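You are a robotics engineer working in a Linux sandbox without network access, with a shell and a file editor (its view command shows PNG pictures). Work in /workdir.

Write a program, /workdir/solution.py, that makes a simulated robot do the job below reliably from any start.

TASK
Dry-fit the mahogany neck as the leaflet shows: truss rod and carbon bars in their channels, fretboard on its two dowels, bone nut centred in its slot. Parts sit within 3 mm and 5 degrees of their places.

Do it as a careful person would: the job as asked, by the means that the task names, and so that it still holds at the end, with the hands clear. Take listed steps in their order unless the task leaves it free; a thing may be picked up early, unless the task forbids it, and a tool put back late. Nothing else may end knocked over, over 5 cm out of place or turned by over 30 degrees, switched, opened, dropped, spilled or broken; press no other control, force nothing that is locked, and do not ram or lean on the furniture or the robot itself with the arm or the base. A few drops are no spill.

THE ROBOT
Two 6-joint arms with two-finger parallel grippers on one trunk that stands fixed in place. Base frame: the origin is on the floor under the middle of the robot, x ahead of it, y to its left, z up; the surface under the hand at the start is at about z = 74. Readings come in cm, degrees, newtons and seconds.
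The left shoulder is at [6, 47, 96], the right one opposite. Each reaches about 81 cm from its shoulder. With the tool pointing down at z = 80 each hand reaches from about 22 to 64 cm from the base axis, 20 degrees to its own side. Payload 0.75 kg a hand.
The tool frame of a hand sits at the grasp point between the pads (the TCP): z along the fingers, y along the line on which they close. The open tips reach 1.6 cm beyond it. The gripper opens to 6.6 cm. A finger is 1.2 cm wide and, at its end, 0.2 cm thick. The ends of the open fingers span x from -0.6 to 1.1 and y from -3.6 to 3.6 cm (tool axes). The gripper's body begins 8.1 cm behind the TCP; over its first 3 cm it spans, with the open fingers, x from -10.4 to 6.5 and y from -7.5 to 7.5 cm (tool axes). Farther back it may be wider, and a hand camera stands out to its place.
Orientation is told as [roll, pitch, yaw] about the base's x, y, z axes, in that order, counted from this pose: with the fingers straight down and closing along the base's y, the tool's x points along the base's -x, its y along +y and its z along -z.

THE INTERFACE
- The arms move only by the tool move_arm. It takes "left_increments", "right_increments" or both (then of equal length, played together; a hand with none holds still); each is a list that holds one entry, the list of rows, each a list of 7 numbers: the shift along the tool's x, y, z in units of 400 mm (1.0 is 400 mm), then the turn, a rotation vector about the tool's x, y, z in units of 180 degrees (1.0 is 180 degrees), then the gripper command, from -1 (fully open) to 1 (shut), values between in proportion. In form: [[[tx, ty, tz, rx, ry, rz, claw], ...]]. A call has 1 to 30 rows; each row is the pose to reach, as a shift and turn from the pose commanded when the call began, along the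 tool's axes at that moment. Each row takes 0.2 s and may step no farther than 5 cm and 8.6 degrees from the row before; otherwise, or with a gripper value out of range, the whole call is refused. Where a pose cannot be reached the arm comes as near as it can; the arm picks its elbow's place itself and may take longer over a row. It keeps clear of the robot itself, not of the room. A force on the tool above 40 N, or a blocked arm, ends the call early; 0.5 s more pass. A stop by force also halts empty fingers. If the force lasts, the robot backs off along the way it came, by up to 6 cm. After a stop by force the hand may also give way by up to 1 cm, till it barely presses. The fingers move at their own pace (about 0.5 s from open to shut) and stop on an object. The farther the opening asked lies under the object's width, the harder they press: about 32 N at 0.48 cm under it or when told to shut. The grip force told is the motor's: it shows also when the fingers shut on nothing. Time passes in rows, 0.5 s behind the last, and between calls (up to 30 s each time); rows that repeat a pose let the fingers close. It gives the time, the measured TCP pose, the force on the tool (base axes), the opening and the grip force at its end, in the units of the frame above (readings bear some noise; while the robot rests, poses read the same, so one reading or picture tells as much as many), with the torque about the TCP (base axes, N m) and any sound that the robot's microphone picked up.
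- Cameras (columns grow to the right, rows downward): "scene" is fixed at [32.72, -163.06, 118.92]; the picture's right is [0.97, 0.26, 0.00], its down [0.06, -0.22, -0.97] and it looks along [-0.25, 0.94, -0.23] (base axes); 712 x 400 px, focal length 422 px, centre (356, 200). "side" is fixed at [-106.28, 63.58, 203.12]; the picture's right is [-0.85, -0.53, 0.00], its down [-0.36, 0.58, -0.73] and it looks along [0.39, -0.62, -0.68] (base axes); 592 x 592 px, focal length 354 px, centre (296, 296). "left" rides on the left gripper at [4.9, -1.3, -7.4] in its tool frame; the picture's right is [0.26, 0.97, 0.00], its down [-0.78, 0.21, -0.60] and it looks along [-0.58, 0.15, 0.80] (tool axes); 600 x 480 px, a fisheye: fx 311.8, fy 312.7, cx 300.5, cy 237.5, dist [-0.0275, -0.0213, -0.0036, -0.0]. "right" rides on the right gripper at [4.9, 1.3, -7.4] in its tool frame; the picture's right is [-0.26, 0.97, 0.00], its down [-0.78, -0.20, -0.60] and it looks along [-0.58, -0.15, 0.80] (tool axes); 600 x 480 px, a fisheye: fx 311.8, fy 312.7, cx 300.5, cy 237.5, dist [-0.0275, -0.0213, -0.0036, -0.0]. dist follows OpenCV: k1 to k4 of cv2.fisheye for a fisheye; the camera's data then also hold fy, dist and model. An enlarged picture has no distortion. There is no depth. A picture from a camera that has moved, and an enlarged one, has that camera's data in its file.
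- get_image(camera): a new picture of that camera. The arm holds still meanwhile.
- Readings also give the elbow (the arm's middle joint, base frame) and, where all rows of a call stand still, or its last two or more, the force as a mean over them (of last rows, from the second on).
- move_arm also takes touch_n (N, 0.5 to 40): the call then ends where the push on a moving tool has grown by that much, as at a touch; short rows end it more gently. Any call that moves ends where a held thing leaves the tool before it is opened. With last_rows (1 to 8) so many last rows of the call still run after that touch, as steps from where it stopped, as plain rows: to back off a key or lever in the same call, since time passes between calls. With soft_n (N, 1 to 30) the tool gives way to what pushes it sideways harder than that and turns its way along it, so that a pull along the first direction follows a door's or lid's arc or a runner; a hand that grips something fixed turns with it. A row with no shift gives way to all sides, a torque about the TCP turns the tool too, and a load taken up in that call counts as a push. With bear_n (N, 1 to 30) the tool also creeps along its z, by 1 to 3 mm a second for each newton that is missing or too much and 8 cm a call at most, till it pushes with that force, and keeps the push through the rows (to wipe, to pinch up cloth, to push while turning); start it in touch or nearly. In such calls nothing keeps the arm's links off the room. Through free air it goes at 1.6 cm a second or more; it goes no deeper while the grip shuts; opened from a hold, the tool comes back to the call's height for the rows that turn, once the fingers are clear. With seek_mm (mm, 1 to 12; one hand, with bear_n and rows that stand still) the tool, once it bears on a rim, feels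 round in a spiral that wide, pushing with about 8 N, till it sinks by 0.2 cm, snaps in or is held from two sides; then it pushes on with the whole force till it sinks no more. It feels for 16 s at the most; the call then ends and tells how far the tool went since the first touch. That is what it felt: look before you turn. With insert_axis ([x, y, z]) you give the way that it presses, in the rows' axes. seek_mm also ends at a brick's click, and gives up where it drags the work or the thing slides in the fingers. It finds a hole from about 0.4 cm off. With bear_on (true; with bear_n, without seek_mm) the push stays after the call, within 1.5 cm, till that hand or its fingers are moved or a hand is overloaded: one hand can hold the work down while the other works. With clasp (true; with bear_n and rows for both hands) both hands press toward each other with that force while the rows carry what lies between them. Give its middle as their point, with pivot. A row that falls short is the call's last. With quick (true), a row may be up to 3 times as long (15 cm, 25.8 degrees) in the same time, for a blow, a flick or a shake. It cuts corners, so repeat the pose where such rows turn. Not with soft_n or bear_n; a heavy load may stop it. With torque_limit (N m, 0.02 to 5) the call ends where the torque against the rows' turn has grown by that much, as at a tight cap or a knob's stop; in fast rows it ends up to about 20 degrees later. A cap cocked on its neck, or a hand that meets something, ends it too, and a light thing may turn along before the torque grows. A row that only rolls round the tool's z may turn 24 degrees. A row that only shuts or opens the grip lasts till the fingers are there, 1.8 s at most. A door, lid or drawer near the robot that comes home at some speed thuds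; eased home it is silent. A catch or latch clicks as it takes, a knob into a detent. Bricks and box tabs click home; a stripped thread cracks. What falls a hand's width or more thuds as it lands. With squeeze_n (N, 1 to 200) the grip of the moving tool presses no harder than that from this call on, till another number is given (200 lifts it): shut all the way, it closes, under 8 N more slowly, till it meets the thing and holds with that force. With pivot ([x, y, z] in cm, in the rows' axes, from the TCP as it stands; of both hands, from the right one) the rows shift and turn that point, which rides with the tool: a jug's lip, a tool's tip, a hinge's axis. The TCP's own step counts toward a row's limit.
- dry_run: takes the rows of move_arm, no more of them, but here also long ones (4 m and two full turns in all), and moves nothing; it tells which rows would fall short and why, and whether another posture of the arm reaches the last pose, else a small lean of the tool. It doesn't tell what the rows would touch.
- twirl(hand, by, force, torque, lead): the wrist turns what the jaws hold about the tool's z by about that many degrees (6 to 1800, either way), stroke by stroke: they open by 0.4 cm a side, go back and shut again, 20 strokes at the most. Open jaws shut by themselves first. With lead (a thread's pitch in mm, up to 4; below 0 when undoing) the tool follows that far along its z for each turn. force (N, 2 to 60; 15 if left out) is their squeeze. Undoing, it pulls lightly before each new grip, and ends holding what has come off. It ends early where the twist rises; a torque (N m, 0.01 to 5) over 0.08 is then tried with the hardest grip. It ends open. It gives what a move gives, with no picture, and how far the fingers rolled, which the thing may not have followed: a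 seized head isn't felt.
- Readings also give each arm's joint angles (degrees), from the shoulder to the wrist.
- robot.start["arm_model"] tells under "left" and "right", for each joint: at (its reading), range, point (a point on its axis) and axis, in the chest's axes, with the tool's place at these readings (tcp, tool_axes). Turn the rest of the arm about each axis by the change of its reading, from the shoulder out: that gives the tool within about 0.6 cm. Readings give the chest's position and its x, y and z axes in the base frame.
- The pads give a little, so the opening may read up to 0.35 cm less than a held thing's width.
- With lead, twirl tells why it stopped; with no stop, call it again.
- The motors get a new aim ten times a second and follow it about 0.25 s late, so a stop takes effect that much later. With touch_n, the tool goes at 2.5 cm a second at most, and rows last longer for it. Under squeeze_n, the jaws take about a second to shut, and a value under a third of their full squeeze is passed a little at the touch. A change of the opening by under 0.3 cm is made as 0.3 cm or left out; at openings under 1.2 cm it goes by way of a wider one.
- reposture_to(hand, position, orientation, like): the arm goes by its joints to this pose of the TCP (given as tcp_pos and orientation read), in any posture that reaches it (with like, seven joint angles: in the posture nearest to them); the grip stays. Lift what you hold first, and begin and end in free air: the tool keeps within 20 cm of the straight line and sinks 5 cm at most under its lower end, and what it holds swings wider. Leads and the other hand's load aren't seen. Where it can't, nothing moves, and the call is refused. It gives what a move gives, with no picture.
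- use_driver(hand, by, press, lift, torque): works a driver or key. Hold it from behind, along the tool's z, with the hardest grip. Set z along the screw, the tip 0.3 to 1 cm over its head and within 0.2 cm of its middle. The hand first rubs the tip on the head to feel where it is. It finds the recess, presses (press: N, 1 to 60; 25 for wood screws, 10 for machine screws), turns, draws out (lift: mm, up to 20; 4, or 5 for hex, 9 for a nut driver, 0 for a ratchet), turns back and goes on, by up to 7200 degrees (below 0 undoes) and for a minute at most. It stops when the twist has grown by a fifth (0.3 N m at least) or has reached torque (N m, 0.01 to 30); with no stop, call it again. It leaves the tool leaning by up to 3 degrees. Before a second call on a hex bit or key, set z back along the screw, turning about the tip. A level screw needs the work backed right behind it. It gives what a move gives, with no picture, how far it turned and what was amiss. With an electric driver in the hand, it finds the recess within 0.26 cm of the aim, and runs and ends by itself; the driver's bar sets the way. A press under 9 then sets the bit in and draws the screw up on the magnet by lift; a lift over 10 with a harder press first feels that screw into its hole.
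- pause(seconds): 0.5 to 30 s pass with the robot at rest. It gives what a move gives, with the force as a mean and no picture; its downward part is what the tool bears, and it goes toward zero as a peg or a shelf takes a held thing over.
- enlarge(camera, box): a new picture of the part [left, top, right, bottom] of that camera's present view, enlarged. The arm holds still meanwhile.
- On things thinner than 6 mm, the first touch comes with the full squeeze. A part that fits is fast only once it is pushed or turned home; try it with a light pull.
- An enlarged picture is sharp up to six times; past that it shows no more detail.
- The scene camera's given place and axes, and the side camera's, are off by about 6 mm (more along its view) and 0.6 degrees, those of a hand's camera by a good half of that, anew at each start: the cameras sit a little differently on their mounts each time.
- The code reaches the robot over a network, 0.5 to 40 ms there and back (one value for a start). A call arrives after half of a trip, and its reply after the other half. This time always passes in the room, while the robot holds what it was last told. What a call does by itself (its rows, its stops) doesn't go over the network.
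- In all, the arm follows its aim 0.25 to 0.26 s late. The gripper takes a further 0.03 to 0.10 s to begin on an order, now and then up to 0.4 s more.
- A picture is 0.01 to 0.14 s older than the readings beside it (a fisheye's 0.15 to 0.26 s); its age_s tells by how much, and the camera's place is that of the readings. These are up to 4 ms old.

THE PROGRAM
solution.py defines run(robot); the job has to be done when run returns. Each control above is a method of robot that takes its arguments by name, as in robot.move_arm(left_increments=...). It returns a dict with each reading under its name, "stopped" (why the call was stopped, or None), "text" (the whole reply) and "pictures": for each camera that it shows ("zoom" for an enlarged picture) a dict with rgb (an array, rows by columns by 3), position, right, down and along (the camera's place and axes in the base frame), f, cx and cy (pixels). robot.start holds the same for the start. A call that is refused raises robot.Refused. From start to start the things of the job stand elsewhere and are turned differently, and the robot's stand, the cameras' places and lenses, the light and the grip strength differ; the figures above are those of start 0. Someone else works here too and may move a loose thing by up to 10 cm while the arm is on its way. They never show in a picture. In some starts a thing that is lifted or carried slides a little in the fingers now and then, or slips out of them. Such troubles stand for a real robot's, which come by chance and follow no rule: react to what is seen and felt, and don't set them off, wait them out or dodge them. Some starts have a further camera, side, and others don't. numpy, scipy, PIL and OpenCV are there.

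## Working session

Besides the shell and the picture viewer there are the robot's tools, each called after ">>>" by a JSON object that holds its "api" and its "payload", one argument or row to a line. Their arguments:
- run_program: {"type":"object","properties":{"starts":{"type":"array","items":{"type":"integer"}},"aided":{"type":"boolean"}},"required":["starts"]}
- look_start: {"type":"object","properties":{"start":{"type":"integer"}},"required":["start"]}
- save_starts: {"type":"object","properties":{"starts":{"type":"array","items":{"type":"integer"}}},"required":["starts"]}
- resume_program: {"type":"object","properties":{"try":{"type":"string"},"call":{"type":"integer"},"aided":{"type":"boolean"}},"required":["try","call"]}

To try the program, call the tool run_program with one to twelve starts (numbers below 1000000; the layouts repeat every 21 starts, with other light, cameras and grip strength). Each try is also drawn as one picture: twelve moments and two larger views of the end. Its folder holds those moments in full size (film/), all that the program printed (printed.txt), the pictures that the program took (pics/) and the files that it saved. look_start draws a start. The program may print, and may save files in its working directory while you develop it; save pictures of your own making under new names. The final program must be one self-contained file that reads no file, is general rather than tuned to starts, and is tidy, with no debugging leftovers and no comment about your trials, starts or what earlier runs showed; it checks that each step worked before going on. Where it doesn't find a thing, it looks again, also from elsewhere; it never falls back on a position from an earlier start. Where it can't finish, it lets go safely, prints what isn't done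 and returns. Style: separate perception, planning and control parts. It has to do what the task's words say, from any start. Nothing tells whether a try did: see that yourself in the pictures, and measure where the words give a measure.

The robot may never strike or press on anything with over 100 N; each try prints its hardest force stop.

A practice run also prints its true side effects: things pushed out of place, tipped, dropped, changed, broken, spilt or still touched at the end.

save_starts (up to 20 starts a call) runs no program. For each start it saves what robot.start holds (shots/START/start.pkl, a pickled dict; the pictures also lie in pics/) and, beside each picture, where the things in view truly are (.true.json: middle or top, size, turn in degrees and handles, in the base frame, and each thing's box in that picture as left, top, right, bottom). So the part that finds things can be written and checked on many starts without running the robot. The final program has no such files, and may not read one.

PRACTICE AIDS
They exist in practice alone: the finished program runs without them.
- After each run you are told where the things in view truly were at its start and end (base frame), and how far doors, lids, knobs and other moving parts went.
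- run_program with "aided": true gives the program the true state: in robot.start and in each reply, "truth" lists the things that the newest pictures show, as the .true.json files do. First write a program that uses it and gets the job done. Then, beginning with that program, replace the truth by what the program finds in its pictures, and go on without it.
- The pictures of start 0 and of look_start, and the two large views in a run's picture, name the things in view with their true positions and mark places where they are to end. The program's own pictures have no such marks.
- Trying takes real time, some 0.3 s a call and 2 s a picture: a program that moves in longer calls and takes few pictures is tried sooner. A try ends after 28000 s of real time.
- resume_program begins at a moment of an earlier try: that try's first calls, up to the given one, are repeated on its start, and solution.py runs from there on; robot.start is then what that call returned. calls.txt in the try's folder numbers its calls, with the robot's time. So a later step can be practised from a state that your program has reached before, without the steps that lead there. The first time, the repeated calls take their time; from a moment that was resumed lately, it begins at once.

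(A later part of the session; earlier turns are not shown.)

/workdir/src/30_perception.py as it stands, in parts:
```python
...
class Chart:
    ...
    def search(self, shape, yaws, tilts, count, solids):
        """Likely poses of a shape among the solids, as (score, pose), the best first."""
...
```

```bash
cd /workdir && cat src/20_models*.py
```

```text
# ======================================================================================================
# Models: the shapes of the neck, the parts and the gripper, and the edges that a camera can see on them
# ======================================================================================================
# A contrast holds weights on log red, green and blue; the weighted sum is higher on an edge's inner side.
LIGHT = np.array([0.55, 0.4, 0.05])
DARK = -LIGHT
SOOT = np.array([-1.0, 0.0, 0.8])
BLUE = np.array([-0.6, 0.0, 0.6])
PALE = np.array([-1.0, 0.0, 1.1])
ANY = np.zeros(3)
BLACK, AZURE, WHITE, BROWN = range(4)
EDGE = np.dtype([("point", float, 3), ("tangent", float, 3), ("inward", float, 3), ("contrast", float, 3),
                 ("faces", float, (2, 3)), ("spacing", float)])


def edge_samples(points, tangent, inward, contrast, faces, spacing):
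    samples = np.zeros(len(points), EDGE)
    for name, value in zip(EDGE.names, (points, tangent, inward, contrast, faces, spacing)):
        samples[name] = value
    return samples


def line(start, end, inward, contrast, faces=(Z, -Z)):
    """Samples of a straight edge, each with the spacing at which it is needed.

    The edge shows where just one of its two faces looks at the camera; by default it always does.
    """
    start, way = np.array(start, float), np.subtract(end, start)
    count = 2 ** int(np.ceil(np.log2(max(norm(way) / 0.2, 4 if norm(way) > 0.3 else 2))))
    index = np.arange(1, count)
    spacing = np.maximum(norm(way), 1.5) * (index & -index) / count
    return edge_samples(start + np.outer(index / count, way), unit(way), inward, contrast, faces, spacing)


def ring(centre, radius, contrast):
    index = np.arange(1, 17)
    out = turn(index * np.pi / 8, Z) @ X
    return edge_samples(centre + radius * out, np.cross(Z, out), -out, contrast, (Z, -Z), 0.3 * (index & -index))


def rectangle(xs, ys, z, contrast):
    corners = np.array([(xs[i], ys[j], z) for i, j in ((0, 0), (1, 0), (1, 1), (0, 1))])
    return np.concatenate([line(a, b, unit(corners.mean(axis=0) - (a + b) / 2), contrast)
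                           for a, b in zip(corners, np.roll(corners, -1, axis=0))])


def silhouette(solid, contrast):
    return np.concatenate([line(a, b, -unit(faces.sum(axis=0)), contrast, faces) for a, b, faces in solid.ridges()])


def creases(solid):
    """The edges between two faces that are both in sight."""
    return np.concatenate([line(a, b, unit(faces[0] - faces[1]), ANY, faces * [[1], [-1]]) for a, b, faces in solid.ridges()])


def mirrored(edges):
    """The edges together with their mirror image in x."""
    twin = edges.copy()
    for name in ("point", "tangent", "inward", "faces"):
        twin[name][..., 0] *= -1
    return np.concatenate([edges, twin])


def probes(colour, weight, xs, ys, zs=(0,)):
    """Points at which a colour speaks for a shape (weight above 0) or against it: x, y, z, colour, weight."""
    points = np.array(list(itertools.product(xs, ys, zs)), float)
    return np.column_stack([points, np.tile((colour, weight / len(points)), (len(points), 1))])


def streak(colour, start, end, flank, z=0):
    """Probes for a coloured line along y with none of that colour beside it or beyond its ends."""
    along, beyond = np.linspace(start + 0.2, end - 0.2, int(np.clip((end - start) * 4, 6, 90))), (0.6, 0.9, 1.2)
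    return np.vstack([probes(colour, 1, [0], along, [z]), probes(colour, -0.8, (-flank, flank), along, [z]),
                      probes(colour, -0.4, [0], [*np.subtract(start, beyond), *np.add(end, beyond)], [z])])


@dataclass(eq=False)
class Shape:
    """A rigid thing, with its stances: each way in which it can lie, and the probes for it as it lies so.

    Its outline may look too wide or too narrow by its fuzz, and is sampled a gap of pixels apart.
    """
    solids: list
    edges: np.ndarray
    stances: list = ()
    axis: np.ndarray = field(default_factory=lambda: Y)
    fuzz: float = 0.04
    gap: float = 9.0

    @property
    def corners(self):
        return np.vstack([solid.corners for solid in self.solids])

    @property
    def size(self):
        return np.ptp(self.corners, axis=0)

    @cached_property
    def wires(self):
        return np.vstack([solid.wires(min(0.7, self.size.max() / 8)) for solid in self.solids])

    def solids_at(self, place):
        return [solid.at(place) for solid in self.solids]


NECK_TOP, HEAD_TOP, JIG_TOP, CLAMP_TOP = 3.1, 2.34, 0.89, 2.03
HEEL, NUT_SLOT = -32.05, (14.96, 15.59)
NECK_OUTLINE = ((2.9, HEEL), (2.15, 16.35))
HEAD_OUTLINE = ((2.2, 16.35), (2.34, 17.14), (3.715, 19.88), (3.15, 30.3), (1.5, 32.05))
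ROD_CHANNEL_END, POCKET_END = 11.02, -28.76
BAR_CHANNEL_X, BAR_CHANNEL_Y = 1.15, (-26.65, 9.52)
DOWEL_HOLES = ((1.25, -29.21), (1.25, 13.15))
TUNER_HOLES = tuple(itertools.product((-2.01, 2.01), (21.375, 25.2, 29.03)))
CLAMPS = (((2.835, 4.275), (-27.08, -23.06)), ((2.28, 3.735), (7.92, 11.93)), ((-4.275, -2.835), (-27.08, -23.06)),
          ((-3.735, -2.28), (7.92, 11.93)), ((-2.19, 2.19), (-33.41, HEEL)), ((-1.5, 1.5), (32.07, 33.8)))
BENCH_X, BENCH_Y = (-23.5, 40.0), (-39.0, 36.0)


def neck_shape():
    jig = box((-5, 5), (-34.04, 34.04), (0, JIG_TOP))
    solids = [jig, slab(NECK_OUTLINE, (JIG_TOP, NECK_TOP)), slab(HEAD_OUTLINE[1:], (JIG_TOP, HEAD_TOP))]
    solids += [box(xs, ys, (JIG_TOP, CLAMP_TOP)) for xs, ys in CLAMPS]
    rim = NECK_TOP - 0.02
    half = [line((*NECK_OUTLINE[0], rim), (*NECK_OUTLINE[1], rim), -X, LIGHT),
            line((0.525, HEEL, rim), (0.525, POCKET_END, rim), X, LIGHT),
            line((0.335, POCKET_END, rim), (0.335, ROD_CHANNEL_END, rim), X, LIGHT),
            line((0.525, HEEL, rim), (2.9, HEEL, rim), Y, ANY),
            rectangle((BAR_CHANNEL_X - 0.295, BAR_CHANNEL_X + 0.295), BAR_CHANNEL_Y, rim, DARK)]
    half += [line((*a, HEAD_TOP), (*b, HEAD_TOP), -X, LIGHT) for a, b in zip(HEAD_OUTLINE[1:3], HEAD_OUTLINE[2:4])]
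    edges = [mirrored(np.concatenate(half)), silhouette(jig, DARK),
             line((-0.335, ROD_CHANNEL_END, rim), (0.335, ROD_CHANNEL_END, rim), Y, LIGHT)]
    edges += [line((-2, y, rim), (2, y, rim), side * Y, LIGHT) for y, side in zip((*NUT_SLOT, 16.35), (-1, 1, -1))]
    edges += [rectangle(xs, ys, CLAMP_TOP - 0.02, LIGHT) for xs, ys in CLAMPS]
    edges += [ring((*hole, rim), 0.32, DARK) for hole in DOWEL_HOLES]
    edges += [ring((*hole, HEAD_TOP), 0.49, DARK) for hole in TUNER_HOLES]
    return Shape(solids, np.concatenate(edges), fuzz=0.001)


def plain_shape(solid, contrast, marks):
    return Shape([solid], silhouette(solid, contrast), [(UPRIGHT, marks)])


def rod_shape():
    """Only the blue sleeve has edges to go by: the metal ends mirror what is around them."""
    sleeve = (-16.75, 20.0)
    body, brass = stick(0.6, sleeve, 0.9, 0.1), cylinder(0.45, (-21.4, -18.4), Y)
    ends = [stick(0.6, ys, 0.9, 0.1) for ys in ((-18.4, sleeve[0]), (sleeve[1], 21.4))]
    edges = silhouette(body, BLUE)
    edges = [edges[abs(edges["tangent"] @ Y) > 0.9]]
    for y, inward in zip(sleeve, (Y, -Y)):
        edges.append(line((-0.27, y, 0.45), (0.27, y, 0.45), inward, BLUE, (Z, 0 * Z)))
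        edges.append(mirrored(line((0.3, y, -0.4), (0.3, y, 0.4), inward, BLUE, (X, 0 * X))))
    marks = np.vstack([streak(AZURE, *sleeve, 0.9), probes(BROWN, 0.2, [0], np.linspace(-21, -18.8, 8))])
    return Shape([body, *ends, brass], np.concatenate(edges), [(UPRIGHT, marks)])


BOARD_LENGTH, SCALE_LENGTH = 47.0, 63.6
BOARD_Y = NUT_SLOT[0] - BOARD_LENGTH / 2


def board_half_width(y):
    return np.interp(y, (-BOARD_LENGTH / 2, BOARD_LENGTH / 2), (2.9, 2.15))


def board_shape():
    body = slab([(board_half_width(y), y) for y in (-BOARD_LENGTH / 2, BOARD_LENGTH / 2)], (-0.3, 0.3))
    frets = BOARD_LENGTH / 2 - SCALE_LENGTH * (1 - 2 ** (-np.arange(23) / 12))
    fields = (frets[:-1] + frets[1:]) / 2
    dots = fields[[2, 4, 6, 8, 11, 14, 16, 18]]
    edges = [silhouette(body, ANY), ring((0.22, fields[11], 0.3), 0.29, DARK)]
    edges += [ring((x, y - BOARD_Y, 0.3), 0.35, DARK) for x, y in DOWEL_HOLES]
    edges += [ring((1.22, y, 0.3), 0.29, DARK) for y in dots]
    for y, side in itertools.product(frets[1:], (-1, 1)):
        edges.append(line((-2, y + side * 0.045, 0.3), (2, y + side * 0.045, 0.3), -side * Y, DARK))
    marks = [probes(BLACK, 1.3, [1.22], dots, [0.3]), probes(BLACK, -1.3, [1.22], [*(dots - 1), *(dots + 1)], [0.3])]
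    return Shape([body], np.concatenate(edges), [(UPRIGHT, np.vstack(marks))])


def rest_shape(half_width, spans, top):
    """Two cross bars on a low spine."""
    bars = [box((-half_width, half_width), ys, (0, top)) for ys in (spans, np.negative(spans))]
    across, middle = np.linspace(-half_width + 0.4, half_width - 0.4, 20), np.mean(spans)
    along = np.linspace(2 - middle, middle - 2, 12)
    marks = [probes(BROWN, 1, across, (-middle, middle), [1.2]),
             probes(BROWN, -1, across, np.outer((-1, 1), (middle - 2, middle + 2)).ravel(), [1.2]),
             probes(BROWN, 0.6, (-0.8, 0.8), along, [0.6]), probes(BROWN, -0.6, (-1.6, 1.6), along, [0.6])]
    solids = [*bars, box((-1.1, 1.1), (-middle, middle), (0, 0.65))]
    return Shape(solids, np.concatenate([silhouette(solid, -BLUE) for solid in solids]), [(UPRIGHT, np.vstack(marks))])


def block_shape():
    inner, outer = np.linspace(-4, 4, 9), (-5.3, 5.3)
    marks = [probes(BROWN, 1, inner, inner, [0.6]), probes(BROWN, -0.5, inner, outer, [0.6]),
             probes(BROWN, -0.5, outer, inner, [0.6])]
    return plain_shape(box((-4.5, 4.5), (-4.5, 4.5), (-1, 1)), -BLUE, np.vstack(marks))


def dowel_shape():
    heights = (-0.6, -0.2, 0.2, 0.6)
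    marks = [probes(BLACK, 1, [0], [0], heights), probes(BLACK, -0.6, (-0.8, 0.8), [0], heights),
             probes(BLACK, -0.6, [0], (-0.8, 0.8), heights), probes(BLACK, -0.3, [0], [0], (1.6, 2.0))]
    body = Solid(np.vstack([cylinder(0.3, (-0.825, 0.825), Z).corners, cylinder(0.225, (-0.9, 0.9), Z).corners]))
    stances = [(UPRIGHT, np.vstack(marks)), (turn(np.pi / 2, X), streak(BLACK, -0.9, 0.9, 0.9))]
    return Shape([body], silhouette(body, SOOT), stances, Z, gap=4.5)


def nut_shape():
    body = box((-0.25, 0.25), (-2.15, 2.15), (-0.6, 0.6))
    stances = [(attitude, streak(WHITE, -2.15, 2.15, 1.2, top)) for attitude, top in ((UPRIGHT, 0.5), (turn(np.pi / 2, Y), 0.2))]
    return Shape([body], np.concatenate([silhouette(body, PALE), creases(body)]), stances, gap=6)


NECK, ROD, BOARD, DOWEL, BLOCK = neck_shape(), rod_shape(), board_shape(), dowel_shape(), block_shape()
BAR = plain_shape(stick(0.5, (-18, 18), 0.6, 0.04), SOOT, streak(BLACK, -18, 18, 0.8))
NUT = nut_shape()
BARE_NECK = Shape(NECK.solids, NECK.edges[(NECK.edges["point"][:, 2] > CLAMP_TOP) | (abs(NECK.edges["tangent"] @ Y) > 0.7)],
                  fuzz=NECK.fuzz)
NECK_SURROUND = Shape(NECK.solids, NECK.edges[(NECK.edges["point"][:, 2] < CLAMP_TOP) | (NECK.edges["point"][:, 1] > 17)],
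                      fuzz=NECK.fuzz)
BOARD_SPAN = 14.0
ROD_REST, BOARD_REST = rest_shape(5.6, (12, 14), 1.6), rest_shape(3.45, (BOARD_SPAN - 0.8, BOARD_SPAN + 0.8), 1.4)

BENCH = box((-100, 100), (-100, 100), (-5, 0))
HARDWARE_TRAY = [box((-20, 16), (-70, BENCH_Y[0]), (0, 2)), box((-20, 16), (-70, -40.5), (0, 4.5))]


def leaflet_solid(ends):
    """The standing leaflet, from the two ends of its foot."""
    along = unit(ends[1] - ends[0])
    back = np.cross(along, Z)
    return Solid([end + side * 1.5 * along + depth * back + z * Z for end, side in zip(ends, (-1, 1))
                  for depth, z in ((-0.3, 0), (10.5, 27.5), (15, 27.5), (22, 0))])


# The robot's own deck, in the base frame.
DECK = box((-30, 16.5), (-62, 62), (75, 84.5))

# The gripper, in its tool frame. The fingers are given shut, the one on the side of +y.
TIP_X, TIP_Z, FULL_OPENING = (-0.16, 0.85), 1.6, 6.6
TIP = np.array([np.mean(TIP_X), 0, TIP_Z])
FINGER = (Solid([(x, y, z) for xs, ys, z in ((TIP_X, (0, 0.16), TIP_Z), ((-1.55, 1.7), (0.33, 2.0), -2.6))
                 for x in xs for y in ys]),
          Solid([(x, y, z) for xs, ys, z in (((-1.55, 1.7), (0.33, 2.0), -2.6), ((-2.3, 2.9), (0.5, 2.7), -4.6),
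                                             ((-3.2, 2.6), (0.8, 2.9), -8.1)) for x in xs for y in ys]))
PALM = (box((-3.2, 2.6), (-7.5, 7.5), (-11, -8.1)), box((-3.8, 3.8), (-3.8, 3.8), (-21, -11)),
        box((-10.4, -3), (-2.6, 2.6), (-14.5, -9.5)))
LENS_HOUSING = box((2.6, 6.5), (-2.8, 2.8), (-10.5, -7.0))
OTHER_SIDE = pose(rotation=np.diag([1.0, -1, 1]))


def finger_places(opening):
    return pose((0, opening / 2, 0)), OTHER_SIDE @ pose((0, opening / 2, 0))


def finger_solids(opening):
    return [solid.at(place) for place in finger_places(opening) for solid in FINGER]


def fingertip_edges(opening):
    """The outline that the hand's own camera sees of both fingertips."""
    edges = []
    for side in (-1, 1):
        back, front = (np.array([x, side * opening / 2, TIP_Z]) for x in TIP_X)
        outer = front + (0, side * 0.162, 0)
        edges += [line(back, front, side * Y, DARK), line(front, outer, -X, DARK),
                  line(outer, outer + (0.22, side * 0.553, -1.2), -side * Y - X, DARK),
                  line(back, back + (-0.495, side * 0.125, -1.5), side * Y, DARK)]
    return np.concatenate(edges)
```

```bash
cd /workdir && cat > slips.py <<'EOF'
import glob,re,sys
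for f in sorted(glob.glob('runs/0[3-9][0-9]_start*/out.txt')):
    run=f.split('/')[1]
    if int(run[:3])<int(sys.argv[1]):continue
    L=[l.rstrip() for l in open(f) if not re.match(r'\s+(land|sank)',l) and '  look' not in l and '  cand' not in l]
    if not any('plan ' in l for l in L):continue
    kind=None;n=0
    for i,l in enumerate(L):
        m=re.search(r'\] plan (truss rod|carbon bar|dowel|fretboard|nut)',l)
        if m:kind=m.group(1)
        if l.startswith('Setback') and ('left the tool' in l or 'lost its' in l):
            prev=L[i-1][L[i-1].find('tip'):] if 'HALT' in L[i-1] else 'lost'
            before=L[i-2 if 'HALT' in L[i-1] else i-1]
            nxt=next((x for x in L[i:] if re.search(r'(measure|inspect) '+kind,x)),'')
            print(run,kind,prev,'after',before[before.find(']')+2:][:16],'->',nxt[nxt.find(' T[' ):] if nxt else None, '|',L[-2][:20])
EOF
python3 slips.py 36; ls -d runs/03[6-9]_* runs/042_* | wc -l
```

```text
037_start80 fretboard tip [-14.13 -7.88 4.4] after gripped 4.97 28N ->  T[-14.2 -8 1.9] y-3 t0 | All parts are seated
038_start101 truss rod tip [-9.78 -8.15 4.17] after gripped 0.52 33N ->  T[-9.9 -8.2 1.8] y-2 t0 | Not fitted: fretboar
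038_start101 fretboard tip [-7.19 -16.08 6.2] after gripped 5.27 33N -> None | Not fitted: fretboar
038_start90 truss rod tip [-0.78 -10.62 4.84] after measure truss ro ->  T[-0.1 -10.7 2.6] y0 t0 | 
039_start106 truss rod tip [-0.63 -10.43 6.69] after gripped 0.53 25N ->  T[-7.1 -9.1 1.4] y-3 t2 | Not fitted: truss ro
039_start106 truss rod tip [0.17 -10.16 5.19] after measure truss ro ->  T[0.4 -10.7 3.6] y0 t0 | Not fitted: truss ro
039_start109 truss rod tip [-5.07 -10.68 6.28] after gripped 0.53 33N ->  T[-10.3 -11.1 1.8] y-3 t0 | All parts are seated
039_start109 truss rod tip [-9.98 -10.69 4.47] after gripped 0.53 33N ->  T[-10.3 -11.3 1.8] y-3 t0 | All parts are seated
039_start119 nut lost after gripped 0.00 22N ->  T[-20.8 1.7 0.2] y177 t90 | All parts are seated
039_start122 fretboard tip [0.05 -8.57 5.29] after gripped 4.98 28N ->  T[-1.6 -8.3 3.5] y0 t8 | All parts are seated
042_start110 fretboard tip [-5.76 -15.59 7.87] after gripped 5.29 24N ->  T[3.8 -7.2 3.1] y-14 t12 | Not fitted: fretboar
042_start110 fretboard tip [-0.74 -9.97 4.01] after hover [0.2 -0.09 -> None | Not fitted: fretboar
042_start127 truss rod tip [-0.07 -10.29 5.57] after measure truss ro ->  T[0 -10.9 2.6] y0 t0 | Not fitted: truss ro
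042_start133 dowel lost after gripped 0.00 19N ->  T[-14.5 18.2 0.3] y20 t90 | Not fitted: fretboar
60
```

```bash
cd /workdir && for s in 112 133; do grep -vE '^\s+land|  look|  cand|^ +sank' runs/042_start$s/out.txt | awk '/plan dowel/{n++} n>=2' | grep -E 'fretboard|Setb|HALT|NOWAY' | cut -c1-250 | head -12; echo; done; grep -E 'found fretboard' runs/042_start112/out.txt | head -1; ls runs/042_start112/dbg | grep state
```

```text
[180 c613 1434s] measure fretboard sup 0.91/347 x 0.92/198 (10.46 -13.23 1.75) y-2.6 p0.2 r0.4 d [0.24 0.02 0.08][0.2 -0.8 0.6] w 2.98 T[10.5 -13.3 1.7] y-3 t0
Setback: no hand can reach there.
[198 c712 1560s] found fretboard (10.56 -13.28 1.64) y-2.7 p0.1 r1.2
Setback: no hand can reach there.
[221 c816 1690s] found fretboard (10.53 -13.30 1.56) y-2.8 p0.2 r1.0
Setback: no hand can reach there.
[244 c918 1827s] found fretboard (10.53 -13.29 1.67) y-2.8 p0.0 r1.0
Setback: no hand can reach there.
[267 c1022 1959s] found fretboard (10.52 -13.26 1.68) y-2.8 p0.0 r0.9
Setback: no hand can reach there.
[290 c1128 2088s] found fretboard (10.55 -13.29 1.58) y-2.8 p0.1 r1.6
Setback: no hand can reach there.

Setback: the right hand has lost its part.
[267 c1004 2098s] found fretboard (11.91 -13.28 1.72) y3.8 p-0.1 r1.1
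[311 c1144 2339s] HALT right  [1.2, 2.6, 15.0] ['right hand out of reach, approached as far as the arm can'] tip [1.15 13.55 3.51]
[319 c1171 2374s] measure fretboard sup 0.98/426 x 0.99/256 (10.35 -13.46 1.74) y-1.7 p0.1 r0.3 d [0 -0.17 0.02][0.2 -0.8 0.8] w 3.00 T[10.4 -13.4 1.7] y-2 t0
Setback: no hand can reach there.
[337 c1269 2464s] found fretboard (10.40 -13.47 1.68) y-1.7 p-0.0 r0.9
Setback: no hand can reach there.
[360 c1371 2567s] found fretboard (10.39 -13.47 1.76) y-1.7 p-0.0 r1.1
Setback: no hand can reach there.
[383 c1475 2665s] found fretboard (10.38 -13.47 1.77) y-1.7 p-0.1 r0.5
Setback: no hand can reach there.
[406 c1578 2760s] found fretboard (10.40 -13.46 1.74) y-1.7 p-0.0 r1.2

[ 26 c113 262s] found fretboard (11.92 -13.24 1.66) y3.8 p0.0 r1.2
state_1031.pkl
state_1138.pkl
state_141.pkl
state_250.pkl
state_347.pkl
state_449.pkl
state_524.pkl
state_598.pkl
state_613.pkl
state_721.pkl
state_825.pkl
state_927.pkl
```

```bash
cd /workdir && cat mock.py | head -120; cat mockall.sh; cat dev.py | head -60
```

```text
# offline logic test: python3 mock.py START [exp file]   (ideal arms, truth instead of fits, no contact)
import sys,os,glob,pickle,json,time
ST=int(sys.argv[1]);D=f'/tmp/mock/x_start{ST}';os.makedirs(D,exist_ok=True);os.chdir(D)
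for _f in sorted(glob.glob('/workdir/src/*.py')):exec(compile(open(_f).read(),_f,'exec'))
exec(open('/workdir/devlib.py').read())
exec(compile(open('/workdir/hooks.py').read().replace("sys.stdout=open('out.txt','w',buffering=1)","").replace('pickle.dump(','(lambda *a:0)('),'hooks.py','exec'))
for _f in sys.argv[2:]:
    if _f.endswith('.py'):exec(compile(open('/workdir/'+_f).read(),_f,'exec'))
LAY=json.load(open('/workdir/exp/layouts.json'))[str(ST%21)]
NK=pose((*LAY['neck'],74));BACK=inverse(NK)
class Refused(Exception):pass
class Robot:
    Refused=Refused
    def __init__(s):
        s.start=pickle.load(open(f'/workdir/shots/{ST%21}/start.pkl','rb'));s.calls=0;s.t=0;s.pics=0
        s.H={k:Hand(s,k) for k in('left','right')};s.cmd={k:h.command for k,h in s.H.items()};s.w={k:6.6 for k in s.H};s.held={}
        s.things=[[k,np.array(p)] for k in KINDS for p in LAY[k.name]]
    def tool(s,k):return BACK@s.cmd[k]
    def reply(s):
        r=dict(stopped=None)
        for k,h in s.H.items():
            q=h.linkage.inverse(s.cmd[k]);a=np.zeros(7);a[JOINTS]=q/DEG*h.linkage.signs;c=h.linkage.forward(q)
            r|={k+'_joint angles':a,k+'_tcp_pos':origin(c),k+'_orientation':Rotation.from_matrix(c[:3,:3]@np.diag([-1.,1,-1])).as_euler('xyz',degrees=True),k+'_grip_width':s.w[k],k+'_grasp_force':30.*(k in s.held),k+'_ft_force':[0,0,0]}
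            if norm(origin(c)-origin(s.cmd[k]))>.3:r['out of reach']=1
        return r
    def move_arm(s,**kw):
        s.calls+=1
        for k in s.H:
            if k+'_increments' not in kw:continue
            rows=np.array(kw[k+'_increments'][0]);s.t+=len(rows)*.2+.5;r=rows[-1];assert len(rows)<=30
            s.cmd[k]=s.cmd[k]@pose(r[:3]*40,turn(1.,r[3:6]*np.pi));w=3.3*(1-r[6]);T=s.tool(k)
            if k in s.held:
                th,hold,wd=s.held[k];th[1]=T@hold
                for g in th[0].goals:
                    g=min((g@y for y in th[0].symmetries),key=lambda p:norm(twist_between(p,th[1],origin(p))*[1,1,1,3,3,3]))
                    o=carry(th[1],th[0].marks)-carry(g,th[0].marks)
                    if abs(o[:,:2]).max()<1 and o[:,2].min()<th[0].seat-.1:th[1]=shifted(g,Z*max(0,o[:,2].min()))
                if w>wd:
                    del s.held[k]
                    for g in th[0].goals:
                        if norm(origin(g)-origin(th[1]))<1.5:th[1]=min((g@y for y in th[0].symmetries),key=lambda p:norm(twist_between(p,th[1],origin(p))))
            elif w<s.w[k]:
                for th in s.things:
                    pts=carry(inverse(th[1])@T,[(x,y,z) for x in np.linspace(*TIP_X,5) for y in np.arange(-3.3,3.3,.05) for z in(1.55,1.3,1.1,.9,.7,.5,.3,.1,-.1)])
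                    ins=th[0].shape.solids[0].distance(pts)<0
                    if ins.any():
                        y=carry(inverse(T)@th[1],pts[ins])[:,1];wd=np.ptp(y)+.05
                        if wd>w and abs(y).max()<s.w[k]/2+.05:
                            th[1]=shifted(th[1],-T[:3,1]*(y.max()+y.min())/2);s.held[k]=th,inverse(T)@th[1],wd-.1
            s.w[k]=s.held[k][2] if k in s.held else w
        return s.reply()
    def reposture_to(s,hand,position,orientation,**kw):
        s.cmd[hand]=pose(position,Rotation.from_euler('xyz',orientation,degrees=True).as_matrix()@np.diag([-1.,1,-1]));return s.reply()
    def pic(s,k,zoom):
        s.pics+=1;c=s.cmd[k]@s.H[k].told_mount;p=dict(s.start['pictures'][k],position=origin(c),right=c[:3,0],down=c[:3,1],along=c[:3,2]);return p
    def pause(s,seconds):return s.reply()
    def get_image(s,camera):return dict(pictures={camera:s.pic(camera,0)})
    def enlarge(s,camera,box):return dict(pictures=dict(zoom=s.pic(camera,1)))
Hand.PLAY=Hand.PLAY*0
_rk,_pl=Fitter.rake,Fitter.pull
def _board():return [t for t in R.things if t[0] is BOARD_KIND][0]
def _rake(s,edge,way,d):
    h=_rk(s,edge,way,d);print('RAKE %.1f'%d,h.side)
    if abs(edge[2]-2)<.1 and edge[0]>5:_board()[1]=Swing(s.stands[BOARD_REST],point(h.calibration.mounting(),h.linkage.shoulder))(_board()[1],d*28/24)
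    else:LAY['block']=shifted(np.array(LAY['block']),way*d)
    return h
def _pull(s,sw,d):
    h=_pl(s,sw,d);print('PULL %.1f'%d,h.side);_board()[1]=sw(_board()[1],d);return h
Fitter.rake,Fitter.pull=_rake,_pull
R=Robot()
def fit_shape(views,shape,guess,doubt,reaches,pivot=None):
    if shape in(NECK,BARE_NECK):return Fit(pose(),np.eye(6)*1e5,1,500,1,50)
    c=[p@y for k,p in R.things if k.shape is shape for y in k.symmetries]
    p=min(c,key=lambda p:norm(twist_between(guess,p,origin(guess))*[1,1,1,3,3,3]));ok=float(norm(origin(p)-origin(guess))<2.5)
    return Fit(p if ok else guess,np.eye(6)*1e4,ok,300,ok,20)
def search_neck(view,guess,*a):return guess
def _stock(self,*a,**k):
    for h in self.hands:
        if not h.calibration.tools:
            h.bias*=0;h.calibration=Calibration(h.linkage,BACK);h.calibration.learn(h.q,BACK@h.linkage.forward(h.q),np.eye(6)*1e-6);self.park(h)
    self.leaflet=leaflet_solid(np.array(LAY['leaflet']))
    self.stands={BLOCK:np.array(LAY['block']),ROD_REST:np.array(LAY['rod rest']),BOARD_REST:np.array(LAY['board rest'])}
    for k in KINDS:
        free=[p for kk,p in R.things if kk is k and not any(q.goal is not None and norm(origin(q.goal)-origin(p))<.5 for q in self.parts)]
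        for part,p in zip([q for q in self.parts if q.kind is k and q.goal is None],free):part.place=p
Workshop.take_stock=_stock
if 'quiet' in sys.argv:
    _n0=_note
    def _note(self,kind,*a):
        if kind not in('look','land','measure','offsets','sunk','gripped','found'):_n0(self,kind,*a)
    Workshop.note=_note;Hand.note=_note
_run(R)
print('MOCK',ST,'calls',R.calls,'pics',R.pics,'t %.0f'%R.t,'seated',[int(any(norm(origin(g)-origin(p))<.01 for g in k.goals)) for k,p in R.things])
#!/bin/bash
# mockall.sh layouts...
export OPENBLAS_NUM_THREADS=1;mkdir -p /tmp/m
echo $@ | tr ' ' '\n' | xargs -P2 -I{} sh -c 'timeout 250 python3 mock.py {} quiet > /tmp/m/{}.txt 2>&1'
for i in $@; do echo "L$i $(tail -n1 /tmp/m/$i.txt | sed 's/.*seated//; s/, //g' | cut -c1-100) $(grep -E 'room 0.[0-3]|Setb|RAKE|PULL' /tmp/m/$i.txt | sed -E 's/^\[[^]]*\] //' | tr '\n' ';' | cut -c1-90) $(grep -E "plan ${P:-nut}" /tmp/m/$i.txt | sed -E 's/^.*plan [a-z]+ //; s/ tip .* z / /; s/ q .*//; s/([[ (-])0\./\1./g' | tr '\n' ';')"; done | cut -c1-200
# offline helpers: exec(open('dev.py').read())
import glob,pickle,time,sys,json,os
for _f in sorted(glob.glob('/workdir/src/*.py')):exec(compile(open(_f).read(),_f,'exec'))
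exec(open('/workdir/devlib.py').read())
def _pp(p):return '(%.2f %.2f %.2f) y%.1f p%.1f r%.1f'%(*origin(p),np.arctan2(-p[0,1],p[1,1])/DEG,np.arcsin(p[2,1].clip(-1,1))/DEG,np.arcsin(-p[2,0].clip(-1,1))/DEG) if p is not None else 'None'
```

```bash
cd /workdir && export OPENBLAS_NUM_THREADS=1; timeout 300 python3 mock.py 7 quiet 2>&1 | cut -c1-230 | tail -14; cat devlib.py | head -70 | cut -c1-220
```

```text
[  9 c0 6s] plan dowel right cost 2.6 tip [0 -0.18 0.48] z [0 -0.71 -0.71] y [1 0 0] q [41 57 67 58 36 -88] [37 68 40 5 28 -6] to (1.25 13.15 2.80) y130.0
[ 10 c0 7s] room 0.99
   sank 0N[0 0 -0.8]   sank 0N[0 0 -1.1]
[ 11 c0 7s] inside 0.9
PULL 3.4 right
RAKE 1.9 right
[ 12 c0 9s] plan fretboard right cost 7.2 tip [-0.01 -22.54 -0.73] z [0.2 -0.17 -0.97] y [0.98 0 0.2] q [0 68 34 -12 69 102] [4 36 92 -19 47 130] to (0.00 -12.12 3.85) y-22.0
[ 13 c0 9s] plan fretboard right cost 1.3 tip [-0.01 0.47 -0.16] z [0.05 0.34 -0.94] y [1 0 0.05] q [14 52 62 18 53 116] [16 61 44 20 68 99] to (0.00 -8.54 3.40) y-0.0
[ 14 c0 12s] plan nut left cost 8.1 tip [0.36 1.18 0.69] z [-0.18 -0.77 -0.62] y [0.96 0 -0.28] q [-55 42 105 86 46 -158] [-47 68 42 51 34 -89] to (0.00 15.28 3.40) y90.0
[ 15 c0 12s] room 0.3
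   sank 0N[0 0 -0.65]
[ 16 c0 12s] inside 0.45
All parts are seated.
MOCK 7 calls 334 pics 283 t 782 seated [1, 1, 1, 1, 1, 1, 1]
np.set_printoptions(precision=3,suppress=True,linewidth=190)
def dot_at(im,u,col,r=1.2):
    if np.all(abs(u)<5000):cv2.circle(im,tuple(int(v) for v in np.round(u*16)),int(r*16),col,-1,cv2.LINE_AA,4)
def canvas(view):return np.ascontiguousarray(view.picture['rgb'][...,::-1]).copy()
def draw(view,shape,place,im=None,reach=.06):
    im=canvas(view) if im is None else im
    m=match_edges(view,shape,place,reach)
    if not len(m.points):return im
    ok=m.found&(abs(m.misses(place))<3*np.hypot(.4*m.pixel,.012))
    for u,k in zip(view.pixels(carry(place,m.points)),ok):dot_at(im,u,(0,255,0) if k else(255,0,255),1.3)
    return im
def wire(view,solids,im=None,col=(0,255,255)):
    im=canvas(view) if im is None else im
    for s in solids:
        for u in view.pixels(s.wires(.15)):dot_at(im,u,col,.7)
    return im
def sheet(ims,cols=4,size=400,out='/workdir/v/a.png'):
    o=[]
    for i in ims:
        s=size/max(i.shape[:2]);i=cv2.resize(i,None,fx=s,fy=s,interpolation=cv2.INTER_AREA if s<1 else cv2.INTER_CUBIC);o.append(i)
    h=max(i.shape[0] for i in o);w=max(i.shape[1] for i in o)
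    o=[cv2.copyMakeBorder(i,0,h-i.shape[0],0,w-i.shape[1],0) for i in o]
    while len(o)%cols:o.append(o[0]*0)
    cv2.imwrite(out,np.vstack([np.hstack(o[k:k+cols]) for k in range(0,len(o),cols)]))
def label(im,t):
    cv2.putText(im,t,(4,22),0,.7,(0,0,0),4);cv2.putText(im,t,(4,22),0,.7,(0,255,255),1);return im
def tw(t):return np.r_[t[:3],t[3:]/DEG]
def load_survey(d):
    S=pickle.load(open(glob.glob(f'/workdir/runs/{d}*/survey.pkl')[0],'rb'));V=[]
    for e in S['views']:
        v=View(e['picture']);vars(v).update(e);v.fingers=[Solid(c) for c in e['fingers']];V.append(v)
    return S,V
def part_ortho(V,place,xs,ys,z,cell,maxres=.06):
    import warnings;warnings.simplefilter('ignore')
    G0=plane_grid(xs,ys,z,cell);GG=carry(place,G0.reshape(-1,3)).reshape(G0.shape);out=[];FF=[finger_free(v) for v in V]
    for k in range(0,GG.shape[1],200):
        G=GG[:,k:k+200];st=[np.full(G.shape,np.nan,np.float32)]
        C=G[::5,::5]
        for v,ff in zip(V,FF):
            res=norm(C-v.eye)/v.focal/(unit(v.eye-C)@place[:3,2])
            if not((res<maxres)&(res>0)).any():continue
            ok=v.shows(C.reshape(-1,3)).reshape(C.shape[:2])&(res<maxres)&(res>0)
            if not ok.any():continue
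            px=v.pixels(G).astype(np.float32)
            ok=np.kron(ok,np.ones((5,5),bool))[:G.shape[0],:G.shape[1]]&(cv2.remap(ff,px,None,cv2.INTER_NEAREST)>0)
            c=v.colours(px,.3);c[~ok]=np.nan;st.append(c)
        out.append(np.nanmedian(np.array(st),0))
    return np.nan_to_num(np.hstack(out)).clip(0,255).astype(np.uint8)[...,::-1].copy()
def ticks(im,xs,ys,cell):
    for y in range(int(np.ceil(ys[0])),int(ys[1])+1):
        c=int(round((y-ys[0])/cell));cv2.line(im,(c,0),(c,7),(255,255,0));cv2.putText(im,str(y),(c+2,16),0,.35,(255,0,0),1)
    for x in range(int(np.ceil(xs[0])),int(xs[1])+1):
        c=int(round((x-xs[0])/cell));cv2.line(im,(0,c),(7,c),(255,255,0));cv2.putText(im,str(x),(8,c+3),0,.35,(255,0,0),1)
    return im
def _solid(c,p):
    s=object.__new__(Solid);s.corners,s.planes=c,p;return s
def load_dbg(d,n):
    S=pickle.load(open(glob.glob(f'/workdir/runs/{d}*/dbg/{n:03d}.pkl')[0],'rb'));V=[]
    for e in S['views']:
        v=View(e['picture']);vars(v).update(e);v.fingers=[Solid(c) for c in e['fingers']];v.screens=[_solid(*s) for s in e['screens']];V.append(v)
    return V,S['place'],[k for k in KINDS if k.name==S['kind']][0],S
```

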